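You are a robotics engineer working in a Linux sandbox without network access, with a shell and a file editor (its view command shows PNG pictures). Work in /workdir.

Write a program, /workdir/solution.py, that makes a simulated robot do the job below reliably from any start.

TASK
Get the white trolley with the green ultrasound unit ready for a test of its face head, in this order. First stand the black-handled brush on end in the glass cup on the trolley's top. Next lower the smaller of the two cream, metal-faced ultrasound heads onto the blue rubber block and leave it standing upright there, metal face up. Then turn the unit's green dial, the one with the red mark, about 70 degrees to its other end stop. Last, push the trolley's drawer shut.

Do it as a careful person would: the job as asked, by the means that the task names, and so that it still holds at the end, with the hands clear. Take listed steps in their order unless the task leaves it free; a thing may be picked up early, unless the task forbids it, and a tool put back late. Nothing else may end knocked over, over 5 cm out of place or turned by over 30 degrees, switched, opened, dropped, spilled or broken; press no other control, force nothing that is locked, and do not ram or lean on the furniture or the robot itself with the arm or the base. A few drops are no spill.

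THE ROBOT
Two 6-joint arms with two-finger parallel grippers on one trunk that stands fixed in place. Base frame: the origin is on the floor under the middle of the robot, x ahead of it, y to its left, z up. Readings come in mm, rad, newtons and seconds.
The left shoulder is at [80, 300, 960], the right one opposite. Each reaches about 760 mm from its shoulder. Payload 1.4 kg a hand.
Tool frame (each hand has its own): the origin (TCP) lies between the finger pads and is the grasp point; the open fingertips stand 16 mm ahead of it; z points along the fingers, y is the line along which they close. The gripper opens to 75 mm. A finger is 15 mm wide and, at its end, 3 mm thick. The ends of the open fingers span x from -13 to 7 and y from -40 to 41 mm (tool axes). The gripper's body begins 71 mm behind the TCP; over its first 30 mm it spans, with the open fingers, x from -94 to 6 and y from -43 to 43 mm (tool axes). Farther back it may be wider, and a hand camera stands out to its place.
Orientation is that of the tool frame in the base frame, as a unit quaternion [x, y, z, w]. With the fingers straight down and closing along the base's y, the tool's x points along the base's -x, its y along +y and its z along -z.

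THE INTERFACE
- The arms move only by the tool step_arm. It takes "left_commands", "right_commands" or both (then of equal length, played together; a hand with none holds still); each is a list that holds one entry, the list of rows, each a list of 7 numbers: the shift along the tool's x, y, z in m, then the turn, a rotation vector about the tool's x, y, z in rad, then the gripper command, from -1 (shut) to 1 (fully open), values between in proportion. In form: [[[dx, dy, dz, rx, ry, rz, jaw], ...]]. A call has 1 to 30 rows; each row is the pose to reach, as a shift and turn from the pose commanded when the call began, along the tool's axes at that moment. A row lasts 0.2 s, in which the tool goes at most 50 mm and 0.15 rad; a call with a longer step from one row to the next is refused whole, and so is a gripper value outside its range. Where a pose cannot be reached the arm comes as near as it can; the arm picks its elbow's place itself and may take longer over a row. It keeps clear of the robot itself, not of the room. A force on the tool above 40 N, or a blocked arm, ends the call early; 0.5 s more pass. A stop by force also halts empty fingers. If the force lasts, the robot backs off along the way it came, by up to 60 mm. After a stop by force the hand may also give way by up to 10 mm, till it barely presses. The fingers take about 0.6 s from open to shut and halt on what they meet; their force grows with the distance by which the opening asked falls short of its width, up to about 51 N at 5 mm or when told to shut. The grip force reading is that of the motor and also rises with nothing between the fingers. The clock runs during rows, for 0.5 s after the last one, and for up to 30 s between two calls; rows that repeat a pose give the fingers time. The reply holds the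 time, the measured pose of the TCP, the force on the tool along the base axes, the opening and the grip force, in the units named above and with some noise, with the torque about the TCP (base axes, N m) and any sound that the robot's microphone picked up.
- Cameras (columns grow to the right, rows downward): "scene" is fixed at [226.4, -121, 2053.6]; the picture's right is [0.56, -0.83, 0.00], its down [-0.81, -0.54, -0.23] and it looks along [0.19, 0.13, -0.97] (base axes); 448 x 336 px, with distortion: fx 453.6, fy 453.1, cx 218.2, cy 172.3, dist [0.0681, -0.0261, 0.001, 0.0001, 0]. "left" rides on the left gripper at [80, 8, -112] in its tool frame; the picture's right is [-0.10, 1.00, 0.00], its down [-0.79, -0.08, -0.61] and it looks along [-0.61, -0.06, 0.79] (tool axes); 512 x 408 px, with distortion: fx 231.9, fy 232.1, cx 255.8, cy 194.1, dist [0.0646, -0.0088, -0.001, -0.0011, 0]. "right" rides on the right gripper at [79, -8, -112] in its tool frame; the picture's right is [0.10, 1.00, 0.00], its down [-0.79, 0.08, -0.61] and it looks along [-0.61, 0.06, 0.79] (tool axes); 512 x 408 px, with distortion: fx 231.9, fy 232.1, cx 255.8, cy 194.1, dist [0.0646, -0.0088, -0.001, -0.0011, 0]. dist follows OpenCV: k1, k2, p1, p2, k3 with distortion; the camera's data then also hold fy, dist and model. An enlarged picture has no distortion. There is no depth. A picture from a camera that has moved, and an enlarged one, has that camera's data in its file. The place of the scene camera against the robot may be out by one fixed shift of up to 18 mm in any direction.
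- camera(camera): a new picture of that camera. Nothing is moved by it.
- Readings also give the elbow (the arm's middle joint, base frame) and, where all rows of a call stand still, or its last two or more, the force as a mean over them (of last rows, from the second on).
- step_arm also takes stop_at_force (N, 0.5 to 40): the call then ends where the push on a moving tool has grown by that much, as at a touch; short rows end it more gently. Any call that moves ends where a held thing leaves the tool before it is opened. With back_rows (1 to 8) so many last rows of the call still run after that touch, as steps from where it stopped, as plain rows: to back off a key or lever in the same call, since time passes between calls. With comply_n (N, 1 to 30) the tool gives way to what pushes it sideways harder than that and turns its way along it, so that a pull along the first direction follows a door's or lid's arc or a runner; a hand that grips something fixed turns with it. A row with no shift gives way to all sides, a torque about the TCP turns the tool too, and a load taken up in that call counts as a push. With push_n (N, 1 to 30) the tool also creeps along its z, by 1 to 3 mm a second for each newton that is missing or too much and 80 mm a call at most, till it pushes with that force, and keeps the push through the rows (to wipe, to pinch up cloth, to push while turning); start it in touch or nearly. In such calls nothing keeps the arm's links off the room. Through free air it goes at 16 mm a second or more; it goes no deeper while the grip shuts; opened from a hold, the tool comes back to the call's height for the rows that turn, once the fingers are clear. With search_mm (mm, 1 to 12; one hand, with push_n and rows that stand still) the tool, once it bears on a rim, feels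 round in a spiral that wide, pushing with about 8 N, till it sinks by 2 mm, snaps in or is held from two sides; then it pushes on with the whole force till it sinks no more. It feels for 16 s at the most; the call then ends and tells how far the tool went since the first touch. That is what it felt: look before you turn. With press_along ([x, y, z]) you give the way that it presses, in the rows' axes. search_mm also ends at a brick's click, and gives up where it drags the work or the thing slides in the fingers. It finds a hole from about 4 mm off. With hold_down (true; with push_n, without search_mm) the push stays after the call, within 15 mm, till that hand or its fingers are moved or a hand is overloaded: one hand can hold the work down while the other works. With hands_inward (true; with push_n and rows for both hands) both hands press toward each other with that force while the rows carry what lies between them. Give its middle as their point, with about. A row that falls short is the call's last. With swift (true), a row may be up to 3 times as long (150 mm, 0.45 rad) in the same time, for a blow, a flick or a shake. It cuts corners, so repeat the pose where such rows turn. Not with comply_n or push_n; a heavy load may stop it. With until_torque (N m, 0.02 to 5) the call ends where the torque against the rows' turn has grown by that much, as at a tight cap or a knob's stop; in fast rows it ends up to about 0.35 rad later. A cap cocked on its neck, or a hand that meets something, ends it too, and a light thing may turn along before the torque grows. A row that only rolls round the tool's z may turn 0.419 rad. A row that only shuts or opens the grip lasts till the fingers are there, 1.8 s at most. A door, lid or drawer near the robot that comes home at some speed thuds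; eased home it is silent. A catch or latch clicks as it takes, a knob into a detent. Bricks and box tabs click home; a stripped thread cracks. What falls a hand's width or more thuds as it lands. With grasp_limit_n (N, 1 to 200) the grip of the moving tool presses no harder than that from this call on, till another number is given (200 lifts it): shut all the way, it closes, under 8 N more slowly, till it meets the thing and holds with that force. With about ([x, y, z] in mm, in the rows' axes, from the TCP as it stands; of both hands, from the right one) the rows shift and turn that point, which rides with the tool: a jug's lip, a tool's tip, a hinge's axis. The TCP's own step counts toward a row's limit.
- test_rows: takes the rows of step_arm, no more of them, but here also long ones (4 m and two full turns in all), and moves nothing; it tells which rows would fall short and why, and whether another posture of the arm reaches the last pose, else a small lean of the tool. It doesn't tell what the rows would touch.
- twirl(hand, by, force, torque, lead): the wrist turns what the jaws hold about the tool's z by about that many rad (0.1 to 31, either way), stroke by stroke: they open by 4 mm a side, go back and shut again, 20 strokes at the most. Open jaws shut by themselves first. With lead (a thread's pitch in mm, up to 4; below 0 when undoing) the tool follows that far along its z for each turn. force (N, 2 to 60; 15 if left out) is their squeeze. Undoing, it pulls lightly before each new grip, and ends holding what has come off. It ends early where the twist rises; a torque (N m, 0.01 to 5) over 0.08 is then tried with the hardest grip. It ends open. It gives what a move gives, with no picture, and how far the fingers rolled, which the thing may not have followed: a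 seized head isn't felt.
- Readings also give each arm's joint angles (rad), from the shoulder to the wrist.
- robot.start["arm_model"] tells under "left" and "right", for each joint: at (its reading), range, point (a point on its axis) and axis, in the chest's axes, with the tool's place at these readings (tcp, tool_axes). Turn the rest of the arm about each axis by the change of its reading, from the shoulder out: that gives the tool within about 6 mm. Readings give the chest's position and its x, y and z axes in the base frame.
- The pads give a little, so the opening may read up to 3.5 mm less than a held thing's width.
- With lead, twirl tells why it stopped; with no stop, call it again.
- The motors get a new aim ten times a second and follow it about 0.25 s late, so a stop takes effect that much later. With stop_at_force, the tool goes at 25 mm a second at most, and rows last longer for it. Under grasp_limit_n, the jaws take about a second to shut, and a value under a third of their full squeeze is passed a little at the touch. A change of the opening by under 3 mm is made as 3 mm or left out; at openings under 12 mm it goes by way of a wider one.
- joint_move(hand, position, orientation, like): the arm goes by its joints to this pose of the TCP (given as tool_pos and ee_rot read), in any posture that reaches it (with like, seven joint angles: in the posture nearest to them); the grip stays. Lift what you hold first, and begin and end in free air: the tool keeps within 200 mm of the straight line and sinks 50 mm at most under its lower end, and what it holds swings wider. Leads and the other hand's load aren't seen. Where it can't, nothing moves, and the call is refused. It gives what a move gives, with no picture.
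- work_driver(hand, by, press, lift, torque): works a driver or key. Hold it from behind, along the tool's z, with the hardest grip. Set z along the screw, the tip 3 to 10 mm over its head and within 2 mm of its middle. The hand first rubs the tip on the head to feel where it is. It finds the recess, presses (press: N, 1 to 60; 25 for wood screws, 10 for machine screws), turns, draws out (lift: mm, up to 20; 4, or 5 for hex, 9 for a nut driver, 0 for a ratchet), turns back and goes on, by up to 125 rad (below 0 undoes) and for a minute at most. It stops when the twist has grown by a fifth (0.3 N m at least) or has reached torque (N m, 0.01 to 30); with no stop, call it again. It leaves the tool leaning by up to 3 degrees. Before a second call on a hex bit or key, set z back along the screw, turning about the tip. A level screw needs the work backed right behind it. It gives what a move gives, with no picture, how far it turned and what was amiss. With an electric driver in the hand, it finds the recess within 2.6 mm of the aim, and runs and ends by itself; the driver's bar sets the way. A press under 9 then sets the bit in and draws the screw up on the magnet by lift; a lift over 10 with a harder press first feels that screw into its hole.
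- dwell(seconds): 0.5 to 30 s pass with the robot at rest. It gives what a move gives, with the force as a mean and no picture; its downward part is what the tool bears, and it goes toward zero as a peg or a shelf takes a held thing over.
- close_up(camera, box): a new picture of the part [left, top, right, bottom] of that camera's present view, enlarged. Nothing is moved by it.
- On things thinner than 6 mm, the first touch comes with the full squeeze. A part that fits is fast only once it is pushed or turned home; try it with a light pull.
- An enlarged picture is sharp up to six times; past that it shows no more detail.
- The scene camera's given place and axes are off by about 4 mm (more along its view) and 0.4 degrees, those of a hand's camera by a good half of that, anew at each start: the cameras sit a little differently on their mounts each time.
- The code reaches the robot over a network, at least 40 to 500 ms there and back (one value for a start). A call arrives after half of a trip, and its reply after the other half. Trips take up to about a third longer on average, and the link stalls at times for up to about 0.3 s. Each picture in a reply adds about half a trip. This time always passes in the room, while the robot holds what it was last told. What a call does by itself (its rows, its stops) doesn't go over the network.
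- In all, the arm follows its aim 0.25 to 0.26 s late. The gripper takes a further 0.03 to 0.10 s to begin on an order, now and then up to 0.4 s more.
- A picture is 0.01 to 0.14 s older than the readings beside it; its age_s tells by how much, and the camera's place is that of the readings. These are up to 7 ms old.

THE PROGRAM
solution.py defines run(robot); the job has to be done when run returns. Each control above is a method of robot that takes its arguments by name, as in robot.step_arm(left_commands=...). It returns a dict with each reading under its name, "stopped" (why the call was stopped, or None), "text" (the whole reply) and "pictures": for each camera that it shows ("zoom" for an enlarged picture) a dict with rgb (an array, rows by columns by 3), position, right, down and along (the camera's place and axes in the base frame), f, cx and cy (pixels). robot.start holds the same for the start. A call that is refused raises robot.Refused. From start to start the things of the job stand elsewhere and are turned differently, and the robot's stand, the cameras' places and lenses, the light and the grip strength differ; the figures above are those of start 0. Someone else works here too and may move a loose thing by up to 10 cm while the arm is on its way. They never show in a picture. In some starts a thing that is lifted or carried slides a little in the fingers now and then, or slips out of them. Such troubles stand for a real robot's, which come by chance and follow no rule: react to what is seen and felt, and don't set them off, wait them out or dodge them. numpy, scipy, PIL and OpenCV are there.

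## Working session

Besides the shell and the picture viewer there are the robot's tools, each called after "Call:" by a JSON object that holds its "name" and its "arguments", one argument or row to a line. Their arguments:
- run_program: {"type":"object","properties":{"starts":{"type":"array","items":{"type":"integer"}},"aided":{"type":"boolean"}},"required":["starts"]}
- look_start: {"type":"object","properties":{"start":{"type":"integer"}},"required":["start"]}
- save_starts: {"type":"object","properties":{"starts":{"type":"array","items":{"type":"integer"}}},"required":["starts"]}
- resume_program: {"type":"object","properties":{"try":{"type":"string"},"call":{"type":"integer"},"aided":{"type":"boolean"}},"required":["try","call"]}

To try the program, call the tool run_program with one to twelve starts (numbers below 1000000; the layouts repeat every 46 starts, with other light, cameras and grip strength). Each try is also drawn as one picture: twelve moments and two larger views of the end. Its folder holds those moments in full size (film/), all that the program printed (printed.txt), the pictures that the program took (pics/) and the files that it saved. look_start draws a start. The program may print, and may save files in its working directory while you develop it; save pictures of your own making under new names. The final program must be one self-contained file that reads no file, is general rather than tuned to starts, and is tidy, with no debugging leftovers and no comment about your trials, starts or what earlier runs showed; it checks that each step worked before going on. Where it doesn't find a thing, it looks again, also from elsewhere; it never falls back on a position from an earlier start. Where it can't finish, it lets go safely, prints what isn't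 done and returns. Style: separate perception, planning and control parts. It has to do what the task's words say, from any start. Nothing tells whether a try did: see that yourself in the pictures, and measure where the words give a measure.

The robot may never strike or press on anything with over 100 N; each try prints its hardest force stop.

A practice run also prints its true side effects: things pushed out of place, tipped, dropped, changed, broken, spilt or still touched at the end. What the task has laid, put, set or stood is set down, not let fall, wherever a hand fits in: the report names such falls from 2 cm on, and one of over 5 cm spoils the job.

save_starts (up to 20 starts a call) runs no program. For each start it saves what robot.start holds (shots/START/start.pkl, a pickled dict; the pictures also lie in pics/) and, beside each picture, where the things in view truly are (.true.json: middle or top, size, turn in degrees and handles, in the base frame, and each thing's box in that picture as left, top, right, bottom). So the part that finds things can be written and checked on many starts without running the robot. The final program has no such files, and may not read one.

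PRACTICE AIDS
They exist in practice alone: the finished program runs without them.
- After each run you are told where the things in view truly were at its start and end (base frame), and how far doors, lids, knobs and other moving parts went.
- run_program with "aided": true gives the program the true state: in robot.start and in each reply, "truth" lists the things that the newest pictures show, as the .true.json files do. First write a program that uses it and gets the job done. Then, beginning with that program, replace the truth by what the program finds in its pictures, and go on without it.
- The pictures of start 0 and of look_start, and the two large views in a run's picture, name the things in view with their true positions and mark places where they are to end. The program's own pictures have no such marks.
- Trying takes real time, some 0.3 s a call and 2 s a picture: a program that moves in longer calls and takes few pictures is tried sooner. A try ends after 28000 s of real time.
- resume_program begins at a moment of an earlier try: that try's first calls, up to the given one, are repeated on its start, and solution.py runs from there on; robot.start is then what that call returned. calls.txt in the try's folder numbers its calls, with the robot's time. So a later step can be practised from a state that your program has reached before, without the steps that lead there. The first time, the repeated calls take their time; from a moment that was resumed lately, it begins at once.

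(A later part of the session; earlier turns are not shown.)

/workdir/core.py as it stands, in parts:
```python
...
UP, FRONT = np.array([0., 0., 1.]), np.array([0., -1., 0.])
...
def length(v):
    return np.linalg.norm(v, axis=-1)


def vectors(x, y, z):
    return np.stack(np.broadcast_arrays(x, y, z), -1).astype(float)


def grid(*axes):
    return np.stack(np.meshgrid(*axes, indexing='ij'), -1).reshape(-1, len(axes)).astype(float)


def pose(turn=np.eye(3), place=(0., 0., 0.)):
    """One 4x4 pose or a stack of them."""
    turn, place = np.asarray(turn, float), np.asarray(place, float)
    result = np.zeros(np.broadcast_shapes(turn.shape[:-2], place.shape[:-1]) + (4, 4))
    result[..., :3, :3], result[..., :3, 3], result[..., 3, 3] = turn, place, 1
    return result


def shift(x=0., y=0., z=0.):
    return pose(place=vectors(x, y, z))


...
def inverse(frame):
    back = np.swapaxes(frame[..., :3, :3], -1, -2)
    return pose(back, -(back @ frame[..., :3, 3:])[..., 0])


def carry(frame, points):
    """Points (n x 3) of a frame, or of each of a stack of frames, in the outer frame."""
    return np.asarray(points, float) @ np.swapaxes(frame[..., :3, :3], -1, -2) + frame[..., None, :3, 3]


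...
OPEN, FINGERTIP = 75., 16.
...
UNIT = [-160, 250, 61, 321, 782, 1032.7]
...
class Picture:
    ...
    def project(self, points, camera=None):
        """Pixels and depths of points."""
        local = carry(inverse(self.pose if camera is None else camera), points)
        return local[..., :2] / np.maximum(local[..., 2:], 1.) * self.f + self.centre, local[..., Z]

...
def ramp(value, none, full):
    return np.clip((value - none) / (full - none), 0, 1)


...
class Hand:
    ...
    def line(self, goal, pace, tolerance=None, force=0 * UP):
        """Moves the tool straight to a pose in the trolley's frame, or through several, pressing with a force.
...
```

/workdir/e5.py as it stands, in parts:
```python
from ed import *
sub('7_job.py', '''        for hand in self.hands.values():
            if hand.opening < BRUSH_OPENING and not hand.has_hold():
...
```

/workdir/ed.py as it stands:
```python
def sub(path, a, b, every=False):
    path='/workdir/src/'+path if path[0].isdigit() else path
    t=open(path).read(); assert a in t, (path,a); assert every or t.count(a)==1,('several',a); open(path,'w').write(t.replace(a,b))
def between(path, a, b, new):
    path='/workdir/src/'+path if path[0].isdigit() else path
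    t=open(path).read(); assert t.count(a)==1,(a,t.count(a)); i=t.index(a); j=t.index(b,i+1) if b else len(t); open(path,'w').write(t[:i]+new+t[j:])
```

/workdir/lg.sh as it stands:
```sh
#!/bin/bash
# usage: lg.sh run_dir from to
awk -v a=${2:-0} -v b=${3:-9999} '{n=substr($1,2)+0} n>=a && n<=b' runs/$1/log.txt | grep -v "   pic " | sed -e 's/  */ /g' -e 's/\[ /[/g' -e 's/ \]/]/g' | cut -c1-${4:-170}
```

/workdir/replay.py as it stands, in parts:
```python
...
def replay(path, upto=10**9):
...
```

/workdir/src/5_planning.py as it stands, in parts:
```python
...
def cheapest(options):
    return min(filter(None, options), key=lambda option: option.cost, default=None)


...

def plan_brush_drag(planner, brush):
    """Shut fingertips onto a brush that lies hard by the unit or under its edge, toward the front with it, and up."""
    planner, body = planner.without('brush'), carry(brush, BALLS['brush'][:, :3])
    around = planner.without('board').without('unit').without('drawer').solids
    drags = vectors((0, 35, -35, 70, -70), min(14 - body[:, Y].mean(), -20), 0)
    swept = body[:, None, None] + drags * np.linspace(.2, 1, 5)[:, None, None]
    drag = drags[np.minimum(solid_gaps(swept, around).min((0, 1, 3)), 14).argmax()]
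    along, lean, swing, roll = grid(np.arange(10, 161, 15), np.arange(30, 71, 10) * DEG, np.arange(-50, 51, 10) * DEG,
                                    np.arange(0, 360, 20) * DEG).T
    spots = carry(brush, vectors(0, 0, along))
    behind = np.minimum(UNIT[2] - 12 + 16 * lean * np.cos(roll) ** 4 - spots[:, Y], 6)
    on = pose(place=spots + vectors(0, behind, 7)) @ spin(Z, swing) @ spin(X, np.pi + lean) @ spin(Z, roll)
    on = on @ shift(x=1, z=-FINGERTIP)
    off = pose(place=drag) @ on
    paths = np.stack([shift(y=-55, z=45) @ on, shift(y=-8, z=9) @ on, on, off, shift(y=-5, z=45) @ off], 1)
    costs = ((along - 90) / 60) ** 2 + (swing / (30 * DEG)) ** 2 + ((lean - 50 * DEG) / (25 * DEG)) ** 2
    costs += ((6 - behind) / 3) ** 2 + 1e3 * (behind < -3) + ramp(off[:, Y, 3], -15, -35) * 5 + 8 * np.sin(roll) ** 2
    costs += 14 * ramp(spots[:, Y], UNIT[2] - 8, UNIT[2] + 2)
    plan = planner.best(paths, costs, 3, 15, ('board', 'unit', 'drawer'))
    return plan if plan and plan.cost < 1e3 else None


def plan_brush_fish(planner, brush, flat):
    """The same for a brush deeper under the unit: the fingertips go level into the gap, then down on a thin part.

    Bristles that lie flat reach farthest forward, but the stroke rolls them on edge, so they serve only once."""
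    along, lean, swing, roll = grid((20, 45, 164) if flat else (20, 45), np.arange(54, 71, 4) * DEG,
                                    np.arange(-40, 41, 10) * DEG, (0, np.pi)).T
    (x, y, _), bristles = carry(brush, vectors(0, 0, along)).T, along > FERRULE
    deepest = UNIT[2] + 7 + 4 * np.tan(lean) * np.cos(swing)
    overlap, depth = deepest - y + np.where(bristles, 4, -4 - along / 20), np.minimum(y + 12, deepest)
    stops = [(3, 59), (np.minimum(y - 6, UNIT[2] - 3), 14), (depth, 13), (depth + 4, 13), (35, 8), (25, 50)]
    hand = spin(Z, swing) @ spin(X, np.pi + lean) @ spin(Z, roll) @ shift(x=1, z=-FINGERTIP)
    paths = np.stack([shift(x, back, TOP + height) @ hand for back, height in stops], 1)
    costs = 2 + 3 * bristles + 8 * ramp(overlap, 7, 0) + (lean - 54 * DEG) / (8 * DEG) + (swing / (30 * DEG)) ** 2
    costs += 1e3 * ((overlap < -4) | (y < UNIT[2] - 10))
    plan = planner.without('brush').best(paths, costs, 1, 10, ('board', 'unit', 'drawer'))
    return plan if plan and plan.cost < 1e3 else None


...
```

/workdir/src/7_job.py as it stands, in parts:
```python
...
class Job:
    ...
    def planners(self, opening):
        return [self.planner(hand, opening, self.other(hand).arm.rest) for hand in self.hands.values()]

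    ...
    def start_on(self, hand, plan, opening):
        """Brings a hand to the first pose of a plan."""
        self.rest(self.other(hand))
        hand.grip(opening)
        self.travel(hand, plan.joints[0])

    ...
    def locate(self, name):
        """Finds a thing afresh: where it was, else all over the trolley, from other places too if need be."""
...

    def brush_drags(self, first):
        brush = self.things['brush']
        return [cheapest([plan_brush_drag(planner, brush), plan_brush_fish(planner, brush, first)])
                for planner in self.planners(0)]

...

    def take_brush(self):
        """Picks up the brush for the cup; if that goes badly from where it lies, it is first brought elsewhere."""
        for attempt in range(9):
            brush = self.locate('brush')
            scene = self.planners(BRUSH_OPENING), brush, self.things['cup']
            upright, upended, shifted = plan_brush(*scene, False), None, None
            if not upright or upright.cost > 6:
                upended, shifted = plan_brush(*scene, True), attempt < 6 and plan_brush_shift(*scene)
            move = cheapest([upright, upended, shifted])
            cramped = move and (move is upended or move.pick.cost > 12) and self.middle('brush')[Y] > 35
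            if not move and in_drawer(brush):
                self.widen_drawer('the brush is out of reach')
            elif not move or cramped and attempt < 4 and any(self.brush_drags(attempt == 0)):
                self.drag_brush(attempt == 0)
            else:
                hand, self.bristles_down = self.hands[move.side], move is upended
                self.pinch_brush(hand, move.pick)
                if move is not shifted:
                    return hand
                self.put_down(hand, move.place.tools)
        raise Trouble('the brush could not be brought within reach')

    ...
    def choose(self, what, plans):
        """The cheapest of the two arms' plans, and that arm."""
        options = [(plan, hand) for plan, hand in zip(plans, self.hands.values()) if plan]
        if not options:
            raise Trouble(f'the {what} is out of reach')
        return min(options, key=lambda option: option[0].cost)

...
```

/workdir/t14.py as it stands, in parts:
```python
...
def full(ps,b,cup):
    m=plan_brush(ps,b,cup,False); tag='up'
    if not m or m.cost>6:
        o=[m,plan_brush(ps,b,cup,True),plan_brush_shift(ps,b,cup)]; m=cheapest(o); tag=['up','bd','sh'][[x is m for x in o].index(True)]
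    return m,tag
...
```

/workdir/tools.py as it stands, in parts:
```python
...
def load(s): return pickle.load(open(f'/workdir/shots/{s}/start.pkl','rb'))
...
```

```bash
cd /workdir && ./lg.sh 051_start2045 20 200 150 | grep -v "align\|plan_view\|settle\|travel\|find_cup\|find_block\|find_head" | head -100
```

```text
[22] find_drawer Match(v[101.63] z708 s[99 99] f[90 99] e644) 
[25] find_lying_brush Match(v[124.74, 67.37, 3.08] z770 s[99 99 99 80] f[84 82 99 82] e1805) 
[25] plan_brush_shift None 3.2s
[25] plan_brush_drag Plan(c26.5 clr4 p[82.4 1.8 827.5] z[60.4 72. -34.2]) 
[25] plan_brush_fish None 
[25] plan_brush_drag Plan(c12.3 clr15 p[241.1 -4. 830.] z[15. 85.3 -50.]) 
[25] plan_brush_fish Plan(c3.1 clr11 p[231.1 10.9 822.5] z[15.3 87. -46.9]) 
[26] grip (0,) right at [69.3 -309.6 978.2] w0.0 F[2. 0.7 0.5] 8.5s
[30] find_lying_brush Match(v[123.98, 66.83, 3.09] z770 s[71 39 13 36] f[91 37 79 76] e972) 
[30] plan_brush_drag Plan(c25.2 clr4 p[81.6 1.9 827.5] z[60.4 72. -34.2]) 
[30] plan_brush_fish None 
[30] plan_brush_drag Plan(c13.4 clr15 p[240.4 -3.9 830.] z[15. 85.3 -50.]) 
[30] plan_brush_fish Plan(c3.1 clr11 p[230.4 10.9 822.5] z[15.3 87. -46.9]) 
[31] grip (0,) right at [227.9 -12.6 835.4] w0.0 F[-4.5 -1.7 2.2] 4.2s
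[34] line right at [230. 41.3 785.5] miss [-0.4 -0. -1.] [-0.4 0.2 0.2] w0.0 F[-6. -0.8 1.3] 5.8s
[35] line right at [230.9 57. 784.1] miss [0.5 -2.3 -1.5] [-0.4 0.5 -0.1] w0.0 F[-7.1 -2.9 2.8] 5.3s
[36] TRUE mask brush ((165, 66, 771), 176, 2)
[36] line right at [231.5 57.4 781.7] miss [1.1 -5.9 4.2] [-0.6 0.7 0.2] w0.0 F[-17.5 -5.5 10.6] 8.4s
[37] TRUE mask brush ((163, 39, 770), 168, 0)
[37] line right at [230.4 19.7 781.2] miss [0. 4.8 6.7] [1.3 -0.6 1.] w0.0 F[3.9 2.2 0.9] 9.9s
[38] TRUE mask brush ((163, 38, 770), 168, 0)
[38] line right at [229.1 9.1 815.5] miss [-1.2 -1.8 -7.] [-0.5 -0. 0.1] w0.0 F[4.4 -0.1 -3.2] 4.7s
[41] find_lying_brush Match(v[124.94, 46.28, 2.93] z770 s[73 99 99 59] f[96 94 99 79] e1590) 
[41] plan_brush_shift Move(c10.2 right Plan(c5.2 clr14 p[193.7 23.7 782.9] z[10.7 48.9 -86.6]) Plan(c2.0 clr21 p[92. 3.4 782.8] z[-0. 34.2 -94.])) 4.2
[42] grip (28.0,) right at [228.4 9.6 815.5] w28.0 F[-0.3 -0.5 0.1] 11.3s
[45] find_lying_brush Match(v[123.55, 45.68, 2.93] z770 s[82 75 0 57] f[95 97 0 82] e3364) 
[47] line right at [192.3 20.6 800.2] miss [0.8 1.7 -0.] [0. -0. 0.3] w28.0 F[-6.4 -0.8 0.4] 5.8s
[48] find_lying_brush Match(v[124.31, 46.28, 2.93] z770 s[99 83 0 55] f[94 97 0 82] e3774) 
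[49] line right at [195.6 27.3 785.9] miss [2. 1. 5.] [0.6 -0.3 -0.] w28.0 F[-14.5 -2.5 3.2] 4.2s
[50] TRUE mask brush ((163, 40, 770), 170, 0)
[50] grip (15,) right at [196.2 27.9 782.9] w15.0 F[-8.1 -1.2 1.1] 2.4s
[51] line right at [196.3 27.7 781.4] miss [2.6 1.3 0.6] [0.3 -0.4 -0.2] w15.0 F[5.5 -0.2 3.6] 3.7s
[52] TRUE mask brush ((165, 45, 772), 167, 33)
[52] grip (0, 35) right at [197.4 28.5 782.7] w8.4 F[4.1 -0.1 3.6] 3.0s
[53] TRUE mask brush ((156, 15, 830), 168, 31)
[53] line right at [189.6 0.2 841.9] miss [0.4 0. -8.6] [-0.7 0.6 -0.2] w8.4 F[8.2 -0.2 -0.5] 7.1s
[53] pinch_brush bd0 Plan(c5.2 clr14 p[193.7 23.7 782.9] z[10.7 48.9 -86.6]) 54.9s
[54] TRUE mask brush ((54, -6, 833), 180, 21)
[55] TRUE mask brush ((58, 8, 783), 180, 21)
[55] line right at [93.2 3.4 796.9] miss [1.2 0.1 2.1] [-0. -0.4 0.1] w8.4 F[-7.3 -1.5 1.5] 5.1s
[56] TRUE mask brush ((56, 9, 772), 180, 22)
[56] line right at [91.8 4.8 785.7] miss [-0.2 1.4 6.9] [0.5 -0.3 0.3] w8.4 F[1.2 -0.7 3.3] 5.1s
[57] TRUE mask brush ((56, 12, 770), 180, 0)
[57] grip (28.0,) right at [91.8 4.8 785.6] w28.3 F[-6.9 -1.2 1.7] 3.4s
[61] find_lying_brush Match(v[17.23, 11.03, 3.15] z770 s[99 89 0 69] f[98 96 0 82] e4035) 
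[62] grip (28.0,) right at [89.8 -18.7 835.7] w28.3 F[7.8 0.9 -0.1] 5.0s
[65] find_lying_brush Match(v[16.0, 10.69, 3.15] z770 s[71 99 99 58] f[97 87 99 83] e3958) 
[66] line right at [20. 3. 800.5] miss [-1. 0. -0.] [0.1 0.2 0.1] w28.3 F[-1.2 0.3 1.4] 4.4s
[67] find_lying_brush Match(v[15.12, 10.96, 3.15] z770 s[66 99 99 54] f[97 96 99 80] e4071) 
[68] line right at [20.4 9. 786.2] miss [0.3 0.7 5.4] [0.3 -0. 0.1] w28.3 F[-5.4 -2.9 3.3] 3.8s
[69] TRUE mask brush ((56, 13, 770), 179, 0)
[69] grip (15,) right at [21.2 11.3 784.5] w15.4 F[-1.3 -1.2 1.3] 2.7s
[70] TRUE mask brush ((57, 14, 770), 179, 0)
[70] line right at [20.7 10.3 783.] miss [0.6 2. 2.3] [0.6 -0.3 0.2] w15.0 F[-3.2 -1.9 5.7] 3.6s
[71] TRUE mask brush ((55, 14, 772), 181, 21)
[71] grip (0, 35) right at [20.6 8.7 782.] w8.4 F[-0.9 -1.3 5.8] 3.4s
[72] TRUE mask brush ((54, -1, 836), 181, 20)
[72] line right at [18.2 -5.7 847.8] miss [-2.1 0.1 -4.] [-0.3 0.3 0.] w8.4 F[-0.7 0.6 -1.9] 5.9s
[72] pinch_brush bd0 Plan(c2.2 clr16 p[22.3 6.4 782.8] z[-0.1 34.2 -94.]) 45.6s
[73] TRUE mask brush ((-281, 3, 939), 101, 86)
[74] TRUE mask brush ((-226, 271, 974), -97, 111)
[77] TRUE mask brush ((-226, 270, 974), -97, 111)
[77] find_held Match(v[-10.89, 0.85, 5.17, -0.62] z891 s[96 32 97 48] f[79 96 64 80] e3418) 2.3s
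[77] review_hold n3 est [-225.9 272.1 971.7] err [0.1 2.1 -2.3] 2.4s
[78] TRUE mask brush ((-161, -25, 1049), 225, 103)
[79] TRUE mask brush ((49, 8, 813), 192, 36)
[80] TRUE mask brush ((57, 15, 777), 181, 17)
[81] REPLY stopped in row 3 (right hand): the held thing left the tool; the commanded pose is now the measured one None []
[81] TRUE mask brush ((57, 21, 770), 180, 0)
[81] PRINT Setback: the right arm was stopped: stopped in row 3 (right hand): the held thing left the tool; the commanded pose is now the measured one
[85] find_lying_brush Match(v[16.89, 19.94, 3.14] z770 s[64 99 65 54] f[94 84 99 82] e2383) 
[86] grip (28.0,) right at [19. -13. 836.] w28.0 F[-1. -0.1 0.7] 5.4s
[89] find_lying_brush Match(v[16.9, 19.72, 3.14] z770 s[74 99 99 61] f[95 89 99 83] e3961) 
[90] line right at [18.2 9.6 802.5] miss [0.7 0.2 1.1] [-0. -0.2 -0.] w28.0 F[-3.3 -2. 1.5] 3.7s
[91] find_lying_brush Match(v[17.48, 19.83, 3.14] z770 s[71 99 99 58] f[94 96 99 81] e4204) 
[92] line right at [19.5 15.7 786.9] miss [-0.2 0.1 5.] [0.2 -0.1 0.3] w28.0 F[-5.2 -2.3 4.2] 3.9s
[93] TRUE mask brush ((57, 22, 770), 179, 0)
[93] grip (15,) right at [19.5 16.8 784.4] w15.0 F[-4.2 -2.8 1.7] 2.4s
[94] TRUE mask brush ((57, 22, 770), 178, 0)
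[94] line right at [19.2 17.3 783.6] miss [-0.4 1.7 1.7] [0.4 0.4 0.1] w15.0 F[0.1 0.9 4.7] 3.3s
[95] TRUE mask brush ((57, 22, 772), 179, 26)
[95] grip (0, 35) right at [18.9 16.6 782.3] w8.4 F[-0.8 0. 3.6] 3.0s
[96] REPLY stopped in row 8 (right hand): the held thing left the tool; the commanded pose is now the measured one None []
[96] TRUE mask brush ((52, 45, 770), 180, 180)
[96] PRINT Setback: the right arm was stopped: stopped in row 8 (right hand): the held thing left the tool; the commanded pose is now the measured one
[100] find_lying_brush Match(v[13.07, 44.55, 3.15] z770 s[99 99 99 80] f[95 90 99 83] e3252) 
[100] plan_brush_shift Move(c18.7 right Plan(c12.9 clr5 p[25.1 32.7 782.] z[-0.4 70.7 -70.7]) Plan(c2.0 clr21 p[-8. 3.4 782.8] z[-0. 34.2 -94.])) 3.9s
[100] plan_brush_drag Plan(c1.3 clr16 p[18.3 3.3 830.] z[43.3 75. -50.]) 
[100] plan_brush_fish None 
[100] plan_brush_drag Plan(c0.0 clr33 p[57.1 2.8 832.3] z[0. 76.6 -64.3]) 
[100] plan_brush_fish None 
[100] plan_brush_drag Plan(c1.3 clr16 p[18.3 3.3 830.] z[43.3 75. -50.]) 
[100] plan_brush_fish None 
[100] plan_brush_drag Plan(c0.0 clr33 p[57.1 2.8 832.3] z[0. 76.6 -64.3]) 
[100] plan_brush_fish None 
[101] grip (0,) right at [7.6 -20.4 871.9] w0.0 F[4.1 1.2 -1.4] 10.7s
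[106] find_lying_brush Match(v[14.01, 44.9, 3.15] z770 s[99 99 99 80] f[91 92 99 81] e3029) 
[106] plan_brush_drag Plan(c1.4 clr17 p[19.2 3.3 830.] z[43.3 75. -50.]) 
[106] plan_brush_fish None 
[106] plan_brush_drag Plan(c0.0 clr33 p[58. 2.8 832.3] z[0. 76.6 -64.3]) 
```

```bash
cd /workdir && cat > solution.py <<'EOF'
def run(robot):
    s = robot.start
    print({k: s[k] for k in ('right_tool_pos','right_ee_rot','right_wrist_force','right_joint angles')}, s.get('stopped'))
    robot.close_up(camera='right', box=[190, 120, 340, 240]); robot.close_up(camera='scene', box=[290, 200, 380, 268])
EOF
python - <<'EOF'
import pickle
rec=pickle.load(open('/workdir/runs/051_start2045/rec.pkl','rb'))
for k in range(34,39):
    s=rec[k][2]; print(k,{k: s[k] for k in ('right_tool_pos','right_ee_rot','right_wrist_force')})
EOF
```

```text
34 {'right_tool_pos': [699.6, -197.4, 780.6], 'right_ee_rot': [0.759, -0.41, 0.228, -0.453], 'right_wrist_force': [-6.0, -0.8, 1.3]}
35 {'right_tool_pos': [710.8, -183.9, 779.4], 'right_ee_rot': [0.758, -0.412, 0.226, -0.453], 'right_wrist_force': [-7.1, -2.9, 2.8]}
36 {'right_tool_pos': [711.5, -184.0, 777.1], 'right_ee_rot': [0.759, -0.411, 0.223, -0.453], 'right_wrist_force': [-17.5, -5.5, 10.6]}
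37 {'right_tool_pos': [684.8, -213.0, 776.3], 'right_ee_rot': [0.755, -0.399, 0.234, -0.465], 'right_wrist_force': [3.9, 2.2, 0.9]}
38 {'right_tool_pos': [676.3, -220.1, 810.6], 'right_ee_rot': [0.759, -0.41, 0.23, -0.451], 'right_wrist_force': [4.4, -0.1, -3.2]}
```

Call:
{"name": "resume_program", "arguments": {
  "try": "048_start2045",
  "call": 49
}}

```text
start 2045: the program ran to its end; ended at 141 s after 2 calls; force stops 0; side effects: mask brush is still touched; contour is still touched; picture: runs/052_start2045/film.png
truly, at the start (base frame, mm): mask brush middle [599.0, -144.0, 770.0], turned 132.0 degrees; stick cup middle [499.0, 252.0, 810.0], turned -132.0 degrees; face ultrasound head middle [382.0, 69.0, 834.0], turned 134.0 degrees; test block middle [423.0, 180.0, 783.0], turned 42.0 degrees; ultrasound unit head dial middle [660.0, -146.0, 853.0], turned to 0.0 degrees (shut 0.0, open 70.0); white trolley drawer middle [505.0, -61.0, 671.0], slid to 100.0 (shut 0.0, open 270.0); lip wands box middle [548.0, 315.0, 796.0], turned -45.0 degrees; ultrasound unit power button middle [479.0, 48.0, 857.0], slid to -0.0 (shut 0.0, open 2.0); eye shield middle [426.0, 103.0, 654.0], turned -49.0 degrees; ultrasound unit start button middle [578.0, -51.0, 857.0], slid to -0.0 (shut 0.0, open 2.0); ultrasound unit cord middle [687.0, 326.0, 763.0]; body ultrasound head middle [598.0, 194.0, 1106.0], turned -135.0 degrees; gel pad sachet middle [556.0, -120.0, 651.0], turned -42.0 degrees; eye shield middle [379.0, 53.0, 654.0], turned -41.0 degrees; gel pad sachet middle [624.0, -188.0, 651.0], turned -42.0 degrees; gel pad sachet middle [489.0, -53.0, 651.0], turned -46.0 degrees
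truly, at the end (base frame, mm): mask brush middle [669.0, -130.0, 770.0], turned 131.0 degrees; stick cup middle [499.0, 252.0, 810.0], turned -132.0 degrees; face ultrasound head middle [382.0, 69.0, 834.0], turned 134.0 degrees; test block middle [423.0, 180.0, 783.0], turned 42.0 degrees; ultrasound unit head dial middle [660.0, -146.0, 853.0], turned to 0.0 degrees (shut 0.0, open 70.0); white trolley drawer middle [505.0, -61.0, 671.0], slid to 100.0 (shut 0.0, open 270.0); gel pad sachet middle [624.0, -188.0, 651.0], turned -42.0 degrees; ultrasound unit start button middle [578.0, -51.0, 857.0], slid to -0.0 (shut 0.0, open 2.0); gel pad sachet middle [556.0, -120.0, 651.0], turned -42.0 degrees; ultrasound unit middle [672.0, 42.0, 979.0], turned -45.0 degrees; gel pad sachet middle [489.0, -53.0, 651.0], turned -46.0 degrees; ultrasound unit power button middle [479.0, 48.0, 857.0], slid to -0.0 (shut 0.0, open 2.0); lip wands box middle [548.0, 315.0, 796.0], turned -45.0 degrees; body ultrasound head middle [598.0, 194.0, 1106.0], turned -135.0 degrees; eye shield middle [379.0, 53.0, 654.0], turned -41.0 degrees
truly, parts that move: ultrasound unit head dial turns from 0 (shut) to 70 (open) degrees: 0 at the start, 0 to 0 on the way, 0 at the end; white trolley drawer slides from 0 (shut) to 270 (open) mm: 100 at the start, 100 to 100 on the way, 100 at the end; ultrasound unit power button slides from 0 (shut) to 2 (open) mm: -0 at the start, -0 to -0 on the way, -0 at the end; ultrasound unit start button slides from 0 (shut) to 2 (open) mm: -0 at the start, -0 to -0 on the way, -0 at the end
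{'right_tool_pos': [692.8, -164.9, 776.4], 'right_ee_rot': [0.761, -0.412, 0.224, -0.449], 'right_wrist_force': [-26.9, -7.1, 16.6], 'right_joint angles': [0.18, 1.11, 0.0, 1.484, -0.461, 1.199, -1.765]} None
```

```bash
cd /workdir && ls runs/052_start2045/pics | tail -6; python -c "
import cv2,glob,numpy as np
fs=sorted(glob.glob('runs/052_start2045/pics/*zoom.png'))[-2:]
ims=[cv2.imread(f) for f in fs]; ims=[cv2.resize(i,(700,int(700*i.shape[0]/i.shape[1]))) for i in ims]; h=min(i.shape[0] for i in ims)
cv2.imwrite('view.png',np.hstack([i[:h] for i in ims]))"
```

```text
069_zoom.json
069_zoom.png
070_zoom.json
070_zoom.png
```

View /workdir/view.png

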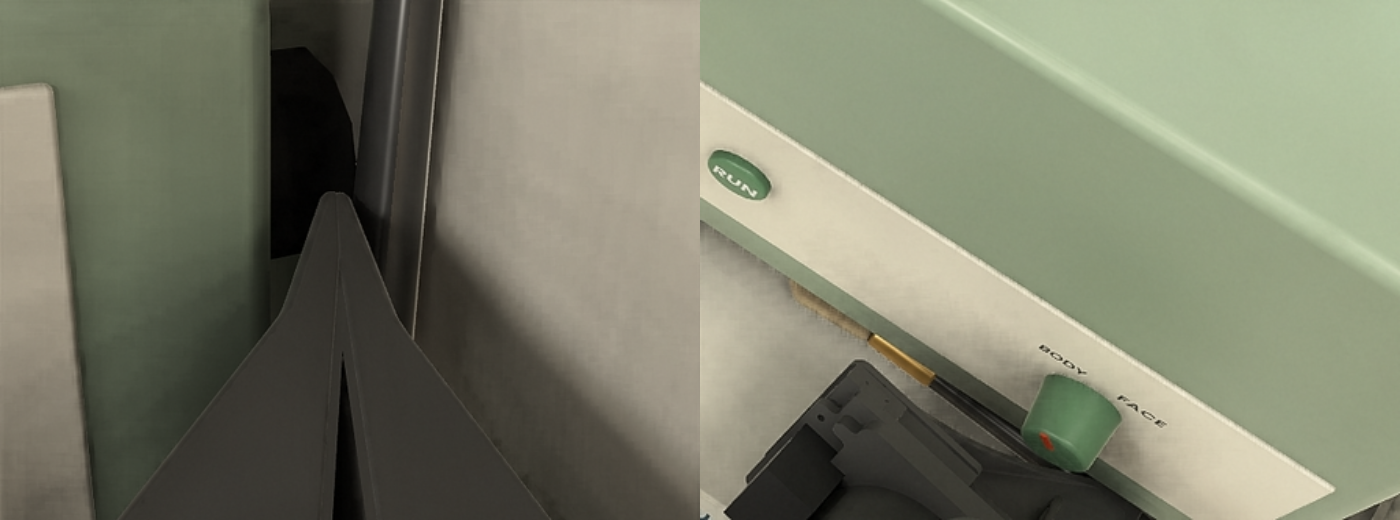

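```bash
cd /workdir && python - <<'EOF'
import cv2,glob,numpy as np,json
d='runs/048_start2045/'
calls=[l.split() for l in open(d+'calls.txt')]
cs=[int(c[0]) for c in calls if c[3]=='close_up']
fs=sorted(glob.glob(d+'pics/*zoom.png'),key=lambda f:int(f.split('/')[-1].split('_')[0])); print(len(cs),len(fs))
m=dict(zip(cs,fs)); out=[]
for c in (43,54,76,104,128,152):
    im=cv2.imread(m[c]); im=cv2.resize(im,(520,390),interpolation=cv2.INTER_CUBIC); cv2.putText(im,str(c),(5,20),0,.7,(0,0,255),2); out.append(im)
cv2.imwrite('view.png',np.vstack([np.hstack(out[:3]),np.hstack(out[3:])]))
EOF
```

```text
244 244
```

View /workdir/view.png

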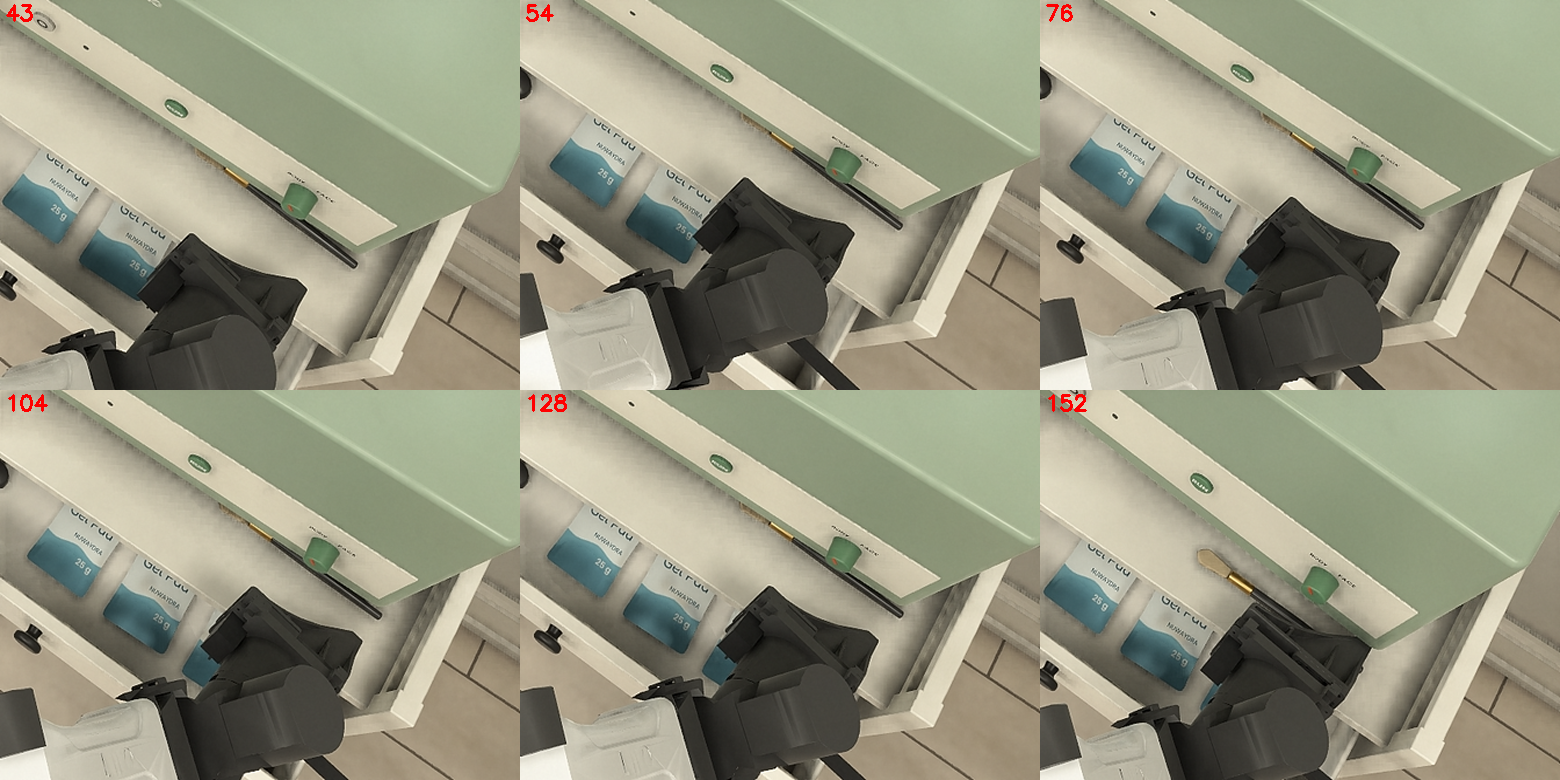

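Call:
{"name": "resume_program", "arguments": {
  "try": "048_start2045",
  "call": 50
}}

```text
start 2045: the program ran to its end; ended at 146 s after 2 calls; force stops 0; side effects: none; picture: runs/053_start2045/film.png
truly, at the start (base frame, mm): mask brush middle [599.0, -144.0, 770.0], turned 132.0 degrees; stick cup middle [499.0, 252.0, 810.0], turned -132.0 degrees; face ultrasound head middle [382.0, 69.0, 834.0], turned 134.0 degrees; test block middle [423.0, 180.0, 783.0], turned 42.0 degrees; ultrasound unit head dial middle [660.0, -146.0, 853.0], turned to 0.0 degrees (shut 0.0, open 70.0); white trolley drawer middle [505.0, -61.0, 671.0], slid to 100.0 (shut 0.0, open 270.0); lip wands box middle [548.0, 315.0, 796.0], turned -45.0 degrees; ultrasound unit power button middle [479.0, 48.0, 857.0], slid to -0.0 (shut 0.0, open 2.0); eye shield middle [426.0, 103.0, 654.0], turned -49.0 degrees; ultrasound unit start button middle [578.0, -51.0, 857.0], slid to -0.0 (shut 0.0, open 2.0); ultrasound unit cord middle [687.0, 326.0, 763.0]; body ultrasound head middle [598.0, 194.0, 1106.0], turned -135.0 degrees; gel pad sachet middle [556.0, -120.0, 651.0], turned -42.0 degrees; eye shield middle [379.0, 53.0, 654.0], turned -41.0 degrees; gel pad sachet middle [624.0, -188.0, 651.0], turned -42.0 degrees; gel pad sachet middle [489.0, -53.0, 651.0], turned -46.0 degrees
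truly, at the end (base frame, mm): mask brush middle [669.0, -130.0, 770.0], turned 131.0 degrees; stick cup middle [499.0, 252.0, 810.0], turned -132.0 degrees; face ultrasound head middle [382.0, 69.0, 834.0], turned 134.0 degrees; test block middle [423.0, 180.0, 783.0], turned 42.0 degrees; ultrasound unit head dial middle [660.0, -146.0, 853.0], turned to 0.0 degrees (shut 0.0, open 70.0); white trolley drawer middle [505.0, -61.0, 671.0], slid to 100.0 (shut 0.0, open 270.0); gel pad sachet middle [624.0, -188.0, 651.0], turned -42.0 degrees; gel pad sachet middle [556.0, -120.0, 651.0], turned -42.0 degrees; ultrasound unit start button middle [578.0, -51.0, 857.0], slid to -0.0 (shut 0.0, open 2.0); swab jar lid middle [711.0, -159.0, 584.0], turned -135.0 degrees; gel pad sachet middle [489.0, -53.0, 651.0], turned -46.0 degrees; ultrasound unit middle [672.0, 42.0, 979.0], turned -45.0 degrees; ultrasound unit power button middle [479.0, 48.0, 857.0], slid to -0.0 (shut 0.0, open 2.0); lip wands box middle [548.0, 315.0, 796.0], turned -45.0 degrees; eye shield middle [379.0, 53.0, 654.0], turned -41.0 degrees; body ultrasound head middle [598.0, 194.0, 1106.0], turned -135.0 degrees
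truly, parts that move: ultrasound unit head dial turns from 0 (shut) to 70 (open) degrees: 0 at the start, 0 to 0 on the way, 0 at the end; white trolley drawer slides from 0 (shut) to 270 (open) mm: 100 at the start, 100 to 100 on the way, 100 at the end; ultrasound unit power button slides from 0 (shut) to 2 (open) mm: -0 at the start, -0 to -0 on the way, -0 at the end; ultrasound unit start button slides from 0 (shut) to 2 (open) mm: -0 at the start, -0 to -0 on the way, -0 at the end
{'right_tool_pos': [664.9, -191.4, 766.6], 'right_ee_rot': [0.76, -0.402, 0.226, -0.459], 'right_wrist_force': [4.8, 3.3, 0.1], 'right_joint angles': [0.127, 1.065, 0.0, 1.676, -0.616, 1.138, -1.798]} None
```

```bash
cd /workdir && grep -n "def finger_balls" -A8 src/*.py; grep -n "FINGER_HULL\|^PALM_\|^BRUSH\|^BARE_BRUSH\|^FERRULE\|^FINGERTIP\|^UNIT\|^KNOB" -A2 src/2_models.py | head -60; grep -n "def find_drawer" -A22 src/4_things.py; grep -n "def best" -A42 src/5_planning.py
```

```text
src/2_models.py:89:def finger_balls(opening):
src/2_models.py-90-    return np.array([(x, side * (opening + thick) / 2, z, thick / 2)
src/2_models.py-91-                     for side in (-1, 1) for z, thick, xs in FINGER_SECTIONS for x in xs])
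src/2_models.py-92-
src/2_models.py-93-
src/2_models.py-94-def carry_balls(frame, balls):
src/2_models.py-95-    centres = carry(frame, balls[:, :3])
src/2_models.py-96-    return np.concatenate([centres, np.broadcast_to(balls[:, 3:], centres.shape[:-1] + (1,))], -1)
src/2_models.py-97-
74:PALM_BALLS = np.array([(88, 0, -122, 24)] + chain((0, 0, -122), (60, 0, -122), 4, 9)
75-                      + [(x, y, -86, 17) for x in (-8, -32, -56, -80) for y in (-28, 0, 28)], float)
76-ROUGH_BALLS = [part[::2] for part in LINK_BALLS] + [np.array(
--
81:FINGER_HULL = [(6, 0, 16), (6, 3, 16), (-8, 0, 16), (-8, 3, 16), (7, 0, -72), (7, 26, -68), (-90, 0, -62),
82-               (-90, 26, -62), (6, 20, -45)]
83:PALM_HULL = grid((-94, 8), (-46, 46), (-74, -100))
84-TRUNK = [[-75, 165, -430, 430, 780, 880, 0], [-100, 50, -60, 60, 0, 2500, 30], [60, 60, 300, 300, 860, 1000, 62],
85-         [60, 60, -300, -300, 860, 1000, 62], [-3000, 3000, -3000, 3000, 1500, 3000, 0]]
--
105:UNIT = [-160, 250, 61, 321, 782, 1032.7]
106-PANEL = [-144.8, 234.5, 59, 61, 815.5, 900.7]
107-SCREEN = [23.3, 217, 231, 232, 1080, 1179]
--
112:KNOB, DRAWER_TRAVEL, TRAY = np.array([0, -38.5, 708]), 270., 650.
113-DIAL = np.array([170, 40.5, 853])
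114-DIAL_RADIUS, DIAL_SWEEP, MARK_HEIGHT = 11., 70 * DEG, 1.4
--
186:BRUSH_LENGTH, FERRULE = 175., 128.
187-HEAD_HEIGHT, CUP_HEIGHT, CUP_FLOOR, BLOCK_HEIGHT = 138., 90., 7., 36.
188:BRUSH, BARE_BRUSH = (  # Through the cup's glass the handle may look brown; bare, it is a neutral grey.
189-    Shape([lathe(handle, [(1, 3.6), (115, 5)], 1, 2), lathe('gold', [(117, 5.2), (140, 5.2)], 4, 2),
190-           lathe('hair', [(144, 4), (172, 4)], 1, 2)],
251:def find_drawer(views, rng):
252-    return Match(views, DRAWER_KNOB, lambda out: on_front(KNOB - vectors(0, out, 0)),
253-                 grid(np.arange(-6, DRAWER_TRAVEL, 2)), [2], rng)
254-
255-
96:    def best(self, paths, costs, least, ample, touching=()):
97-        """The cheapest of many tool paths that can be reached and stay clear; tight ones cost more."""
98-        q, spare = self.joints(paths)
99-        spare = np.where((np.abs(np.diff(q, axis=1)) < 0.7).all((1, 2)), spare.min(1), -1)
100-        costs = costs + 12 * np.maximum(0.15 - spare, 0)
101-        order, plan = np.argsort(np.where(spare > 0, costs, np.inf))[:min((spare > 0).sum(), 2400)], None
102-        for first in range(0, len(order), 60):
103-            batch = order[first:first + 60]
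104-            if plan and costs[batch[0]] >= plan.cost:
105-                break
106-            clear = self.clearance(q[batch], touching).min(1)
107-            total = np.where(clear > least, costs[batch] + 3 * ramp(clear, ample, least) ** 2, np.inf)
108-            k = total.argmin()
109-            if total[k] < (plan.cost if plan else np.inf):
110-                plan = Plan(total[k], batch[k], paths[batch[k]], q[batch[k]], clear[k])
111-        return plan
112-
113-    def route(self, start, goal, margin, rng):
114-        """Joint waypoints from start to goal that keep the margin, except close to tight ends; None if none."""
115-        ends, way = np.array([start, goal]), None
116-        room = np.minimum(self.clearance(ends), margin) - 4
117-
118-        def free(q):
119-            return self.clearance(q) > np.minimum((room + 40 * length(q[:, None] - ends)).min(1), margin)
120-
121-        def passable(a, b):
122-            q = np.linspace(a, b, int(np.abs(b - a).sum() / 0.04) + 2)
123-            return free(q[::6]).all() and free(q).all()
124-
125-        def usable(nodes, count):
126-            nodes = np.clip(nodes, self.low + 0.02, self.high - 0.02)
127-            reached, spare = self.joints(self.tools(nodes))
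128-            nodes = nodes[(spare > 0) & (np.abs(reached - nodes).max(1) < 1e-3)]
129-            return nodes[free(nodes)][:count]
130-
131-        if passable(start, goal):
132-            return ends
133-        rounds = 3
134-        for spread in (.1, .2, .08, .5, .35, .15):
135-            guide = ends if way is None else way
136-            away = self.tools(ends)[np.arange(80) % 2] @ shift(z=-rng.uniform(0, 280, 80))
137-            away = usable(self.joints(shift(*rng.normal((0, 0, 30), 150 * spread, (80, 3)).T) @ away)[0], 30)
138-            pool = np.r_[guide, away] if way is None else guide
```

```bash
cd /workdir && grep "   pic " runs/051_start2045/log.txt | sed -n 8,26p | tr '\n' ';'; cat > t80.py <<'EOF'
from replay import *
ims=[]
for k,name,v,eyes in replay('runs/051_start2045',41):
    if name=='right' and k in (28,29,39,40,41):
        # rectify onto the board plane
        xs,ys=np.meshgrid(np.arange(150,280,.25),np.arange(120,30,-.25))
        px,d=v.picture.project(np.stack([xs.ravel(),ys.ravel(),np.full(xs.size,765.)],1))
        im=cv2.remap(v.picture.rgb,px[:,0].reshape(xs.shape).astype('f4'),px[:,1].reshape(xs.shape).astype('f4'),cv2.INTER_LINEAR)
        im=(255*(im/255.)**.55).astype('u1')
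        for x in range(150,280,10): cv2.line(im,((x-150)*4,0),((x-150)*4,8),(255,0,0)); cv2.putText(im,str(x),((x-150)*4-10,20),0,.3,(255,255,0))
        for y in range(40,120,10): cv2.line(im,(0,(120-y)*4),(520,(120-y)*4),(255,0,0)) if y in(70,90) else None; cv2.putText(im,str(y),(2,(120-y)*4),0,.3,(255,255,0))
        ims.append(im); print(k, v.picture.pose[:3,3])
cv2.imwrite('view.png',np.hstack(ims[:3])[:,:,::-1])
EOF
python t80.py
```

```text
[18]    pic 8 right [0, 0, 512, 408];[19]    pic 9 left [0, 0, 512, 408];[20]    pic 10 left [0, 131, 231, 316];[21]    pic 11 right [76, 0, 512, 348];[22]    pic 12 scene [133, 195, 321, 336];[23]    pic 13 left [68, 213, 227, 340];[24]    pic 14 right [83, 0, 330, 197];[25]    pic 15 scene [232, 185, 415, 322];[28]    pic 16 left [69, 213, 228, 340];[29]    pic 17 right [0, 0, 512, 408];[30]    pic 18 scene [232, 185, 415, 322];[39]    pic 19 left [51, 209, 215, 340];[40]    pic 20 right [0, 0, 512, 408];[41]    pic 21 scene [222, 197, 408, 336];[45]    pic 22 right [0, 0, 512, 408];[48]    pic 23 right [0, 0, 512, 408];[59]    pic 24 left [33, 185, 217, 331];[60]    pic 25 right [0, 0, 512, 408];[61]    pic 26 scene [191, 181, 366, 313];29 [ 287.80577328 -119.65162717  896.47937688]
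40 [289.56618163 -97.49363177 877.7964918 ]
```

View /workdir/view.png

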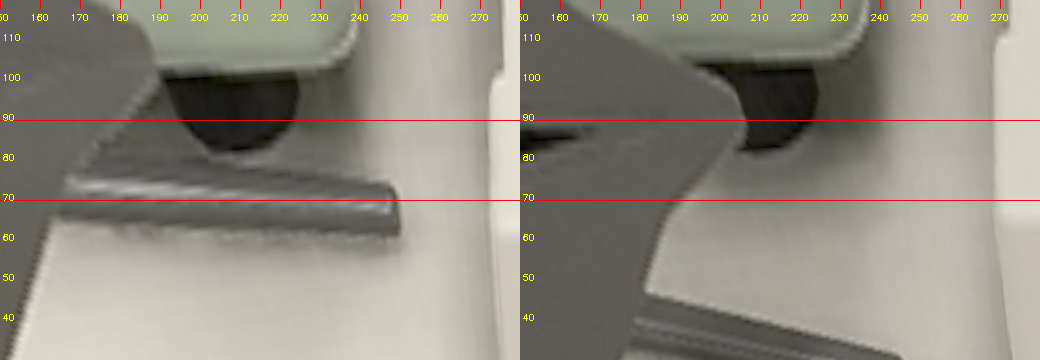

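```bash
cd /workdir && python - <<'EOF'
from ed import *
between('7_job.py','    def brush_drags(self, first):','    def take_brush(self):','''    def brush_drags(self, tried):
        brush = self.things['brush']
        return [cheapest([plan_brush_drag(planner, brush, tried), plan_brush_fish(planner, brush, tried)])
                for planner in self.planners(0)]

    def drag_brush(self, tried):
        """Draws the brush away from the unit under shut fingertips; returns where they came down on it."""
        for looked in (False, True):
            plan, hand = self.choose('brush', self.brush_drags(tried))
            self.start_on(hand, plan, 0)
            if not looked:
                self.locate('brush')
        _, ready, *inward, on, off, away = plan.tools
        hand.line(ready, 0.25, 1.5)
        for tool in inward:
            hand.line(tool, 0.08)
            on = shift(y=min(hand.tool()[Y, 3] + 1 - tool[Y, 3], 0)) @ on
        hand.line(shift(z=-8) @ on, 0.1, force=-3 * UP)
        hand.line([shift(z=-8) @ hand.tool(), shift(y=-6, z=-6) @ off], 0.1, force=FRONT - 3 * UP)
        self.things['brush'] = off @ inverse(on) @ self.things['brush']
        hand.line(away, 0.3)
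        return carry(on, [FINGERTIP * UP])[0]

''')
sub('7_job.py','''        for attempt in range(9):
            brush = self.locate('brush')''','''        tried = []
        for attempt in range(9):
            brush = self.locate('brush')''')
sub('7_job.py','''any(self.brush_drags(attempt == 0)):
                self.drag_brush(attempt == 0)''','''any(self.brush_drags(tried)):
                tried.append(self.drag_brush(tried))''')
sub('5_planning.py','def plan_brush_drag(planner, brush):','''def staleness(spots, tried):
    """A cost for each earlier stroke that began about there, so that one that has missed isn't simply repeated."""
    return 6 * (length((spots[:, None] - np.reshape(tried, (-1, 3)))[..., :2] / (12, 20)) < 1).sum(1)


def plan_brush_drag(planner, brush, tried):''')
sub('5_planning.py','''    costs += 14 * ramp(spots[:, Y], UNIT[2] - 8, UNIT[2] + 2)''','''    costs += 14 * ramp(spots[:, Y], UNIT[2] - 8, UNIT[2] + 2) + staleness(spots, tried)''')
sub('5_planning.py','def plan_brush_fish(planner, brush, flat):','def plan_brush_fish(planner, brush, tried):')
sub('5_planning.py','grid((20, 45, 164) if flat else (20, 45),','grid((20, 45, 70 if tried else 164),')
sub('5_planning.py','''    costs += 1e3 * ((overlap < -4) | (y < UNIT[2] - 10))''','''    costs += 1e3 * ((overlap < -4) | (y < UNIT[2] - 10)) + staleness(vectors(x, y, 0), tried)''')
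EOF
python build.py; cat inject.py | head -70; python - <<'EOF'
d='/workdir/runs/048_start2041/'
calls=[l.split() for l in open(d+'calls.txt')]
print(' '.join(c[0]+':'+c[1]+c[3][0] for c in calls[115:175]))
EOF
```

```text
2211 lines; longest 120
# ---------------- dev only: self-made mishaps, to test the recoveries
_done = set()
def _once(k):
    if k in _done or k not in _MODES: return False
    _done.add(k); _log('INJECT', k); return True
def _let_go(job, hand):
    hand.grip(min(hand.width() + 20, 75)); hand.line(hand.tool() @ shift(z=-25), .3); hand.grip(0); job.check_hold(hand)
_pb = Job.pinch_brush
def _pinch(job, hand, pick):
    _pb(job, hand, pick)
    if _once('drawer'):
        b = hand.tool() @ hand.hold.pose @ shift(z=87)
        hand.line(shift(y=-60 - b[Y, 3]) @ hand.tool(), .3); _let_go(job, hand)
    if _once('carry'):
        hand.line(shift(z=40, y=15) @ hand.tool(), .3); _let_go(job, hand)
Job.pinch_brush = _pinch
_tb = Job.take_brush
def _take(job):
    if _once('under'):
        b = job.locate('brush')
        plan, hand = job.choose('brush', [plan_brush_drag(p, b) for p in job.planners(0)])
        job.start_on(hand, plan, 0); hand.line(plan.tools[1], .25, 2)
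        dy = 60 - carry(b, [(0, 0, 87)])[0, Y]
        hand.line(shift(y=-25) @ plan.tools[2], .2); hand.line(shift(y=-25, z=-11) @ plan.tools[2], .2)
        hand.line(shift(y=dy - 11, z=-11) @ plan.tools[2], .12); hand.line(plan.tools[0], .3)
    return _tb(job)
Job.take_brush = _take
_hp = Job.head_path
_cnt = [0]
def _head_path(job, hand):
    _cnt[0] += 1
    if _cnt[0] == 2 and _once('head'): _let_go(job, hand)
    if _cnt[0] == 2 and _once('topple'):
        h = hand.tool() @ hand.hold.pose
        goal = shift(h[0, 3] + 10, 18, 775) @ spin(Y, 24 * DEG) @ pose(h[:3, :3]) @ inverse(hand.hold.pose)
        hand.line(goal, .3); _let_go(job, hand)
    return _hp(job, hand)
Job.head_path = _head_path
_gr = Job.grasp
def _grasp(job, hand, name, tools, opening):
    if name == 'head' and _once('slide'): hand.line(shift(z=21) @ tools[-1], .2, 2.5)
    return _gr(job, hand, name, tools, opening)
Job.grasp = _grasp
_pb2 = Job.pinch_brush
def _pinch2(job, hand, pick):
    _pb2(job, hand, pick)
    if _once('far'):
        p = job.planner(hand, BRUSH_OPENING).without('brush')
        for dx, dy in ((90, 0), (70, 0), (70, -12), (50, 0), (50, -12), (30, -12)):
            path = shift(x=dx, y=dy) @ pick.tools
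            if p.best(path[None], np.zeros(1), 4, 20, ('board', 'drawer')):
                job.put_down(hand, path); raise Setback('test: put further off by %d' % dx)
Job.pinch_brush = _pinch2
if 'end' in _MODES:
    _pbp = plan_brush_pick
    def plan_brush_pick(planner, brush, along, tilt, flip, skew=0.):
        return _pbp(planner, brush, along, tilt, flip, skew) if along < 25 and tilt < -45 * DEG and (skew > .4 or brush[Y, Z] > .2) else None
116:236.9s 117:239.1s 118:239.3c 119:239.6c 120:240.2c 121:240.4c 122:243.2s 123:250.1s 124:253.2s 125:255.4s 126:257.6s 127:260.7s 128:264.7s 129:269.8s 130:271.2s 131:273.5s 132:273.6c 133:273.9c 134:274.3c 135:276.9s 136:277.8j 137:282.1s 138:284.2s 139:286.4s 140:288.6s 141:291.9s 142:294.5s 143:300.0s 144:300.1c 145:300.4c 146:300.8c 147:301.0c 148:302.7s 149:305.0s 150:305.1c 151:305.4c 152:306.0c 153:306.3c 154:309.1s 155:316.1s 156:319.4s 157:321.6s 158:323.9s 159:327.1s 160:331.1s 161:334.4s 162:339.7s 163:339.8c 164:340.1c 165:340.6c 166:340.9c 167:342.6s 168:344.9s 169:346.5s 170:346.6c 171:346.9c 172:347.4c 173:347.6c 174:350.5s 175:357.1s
```

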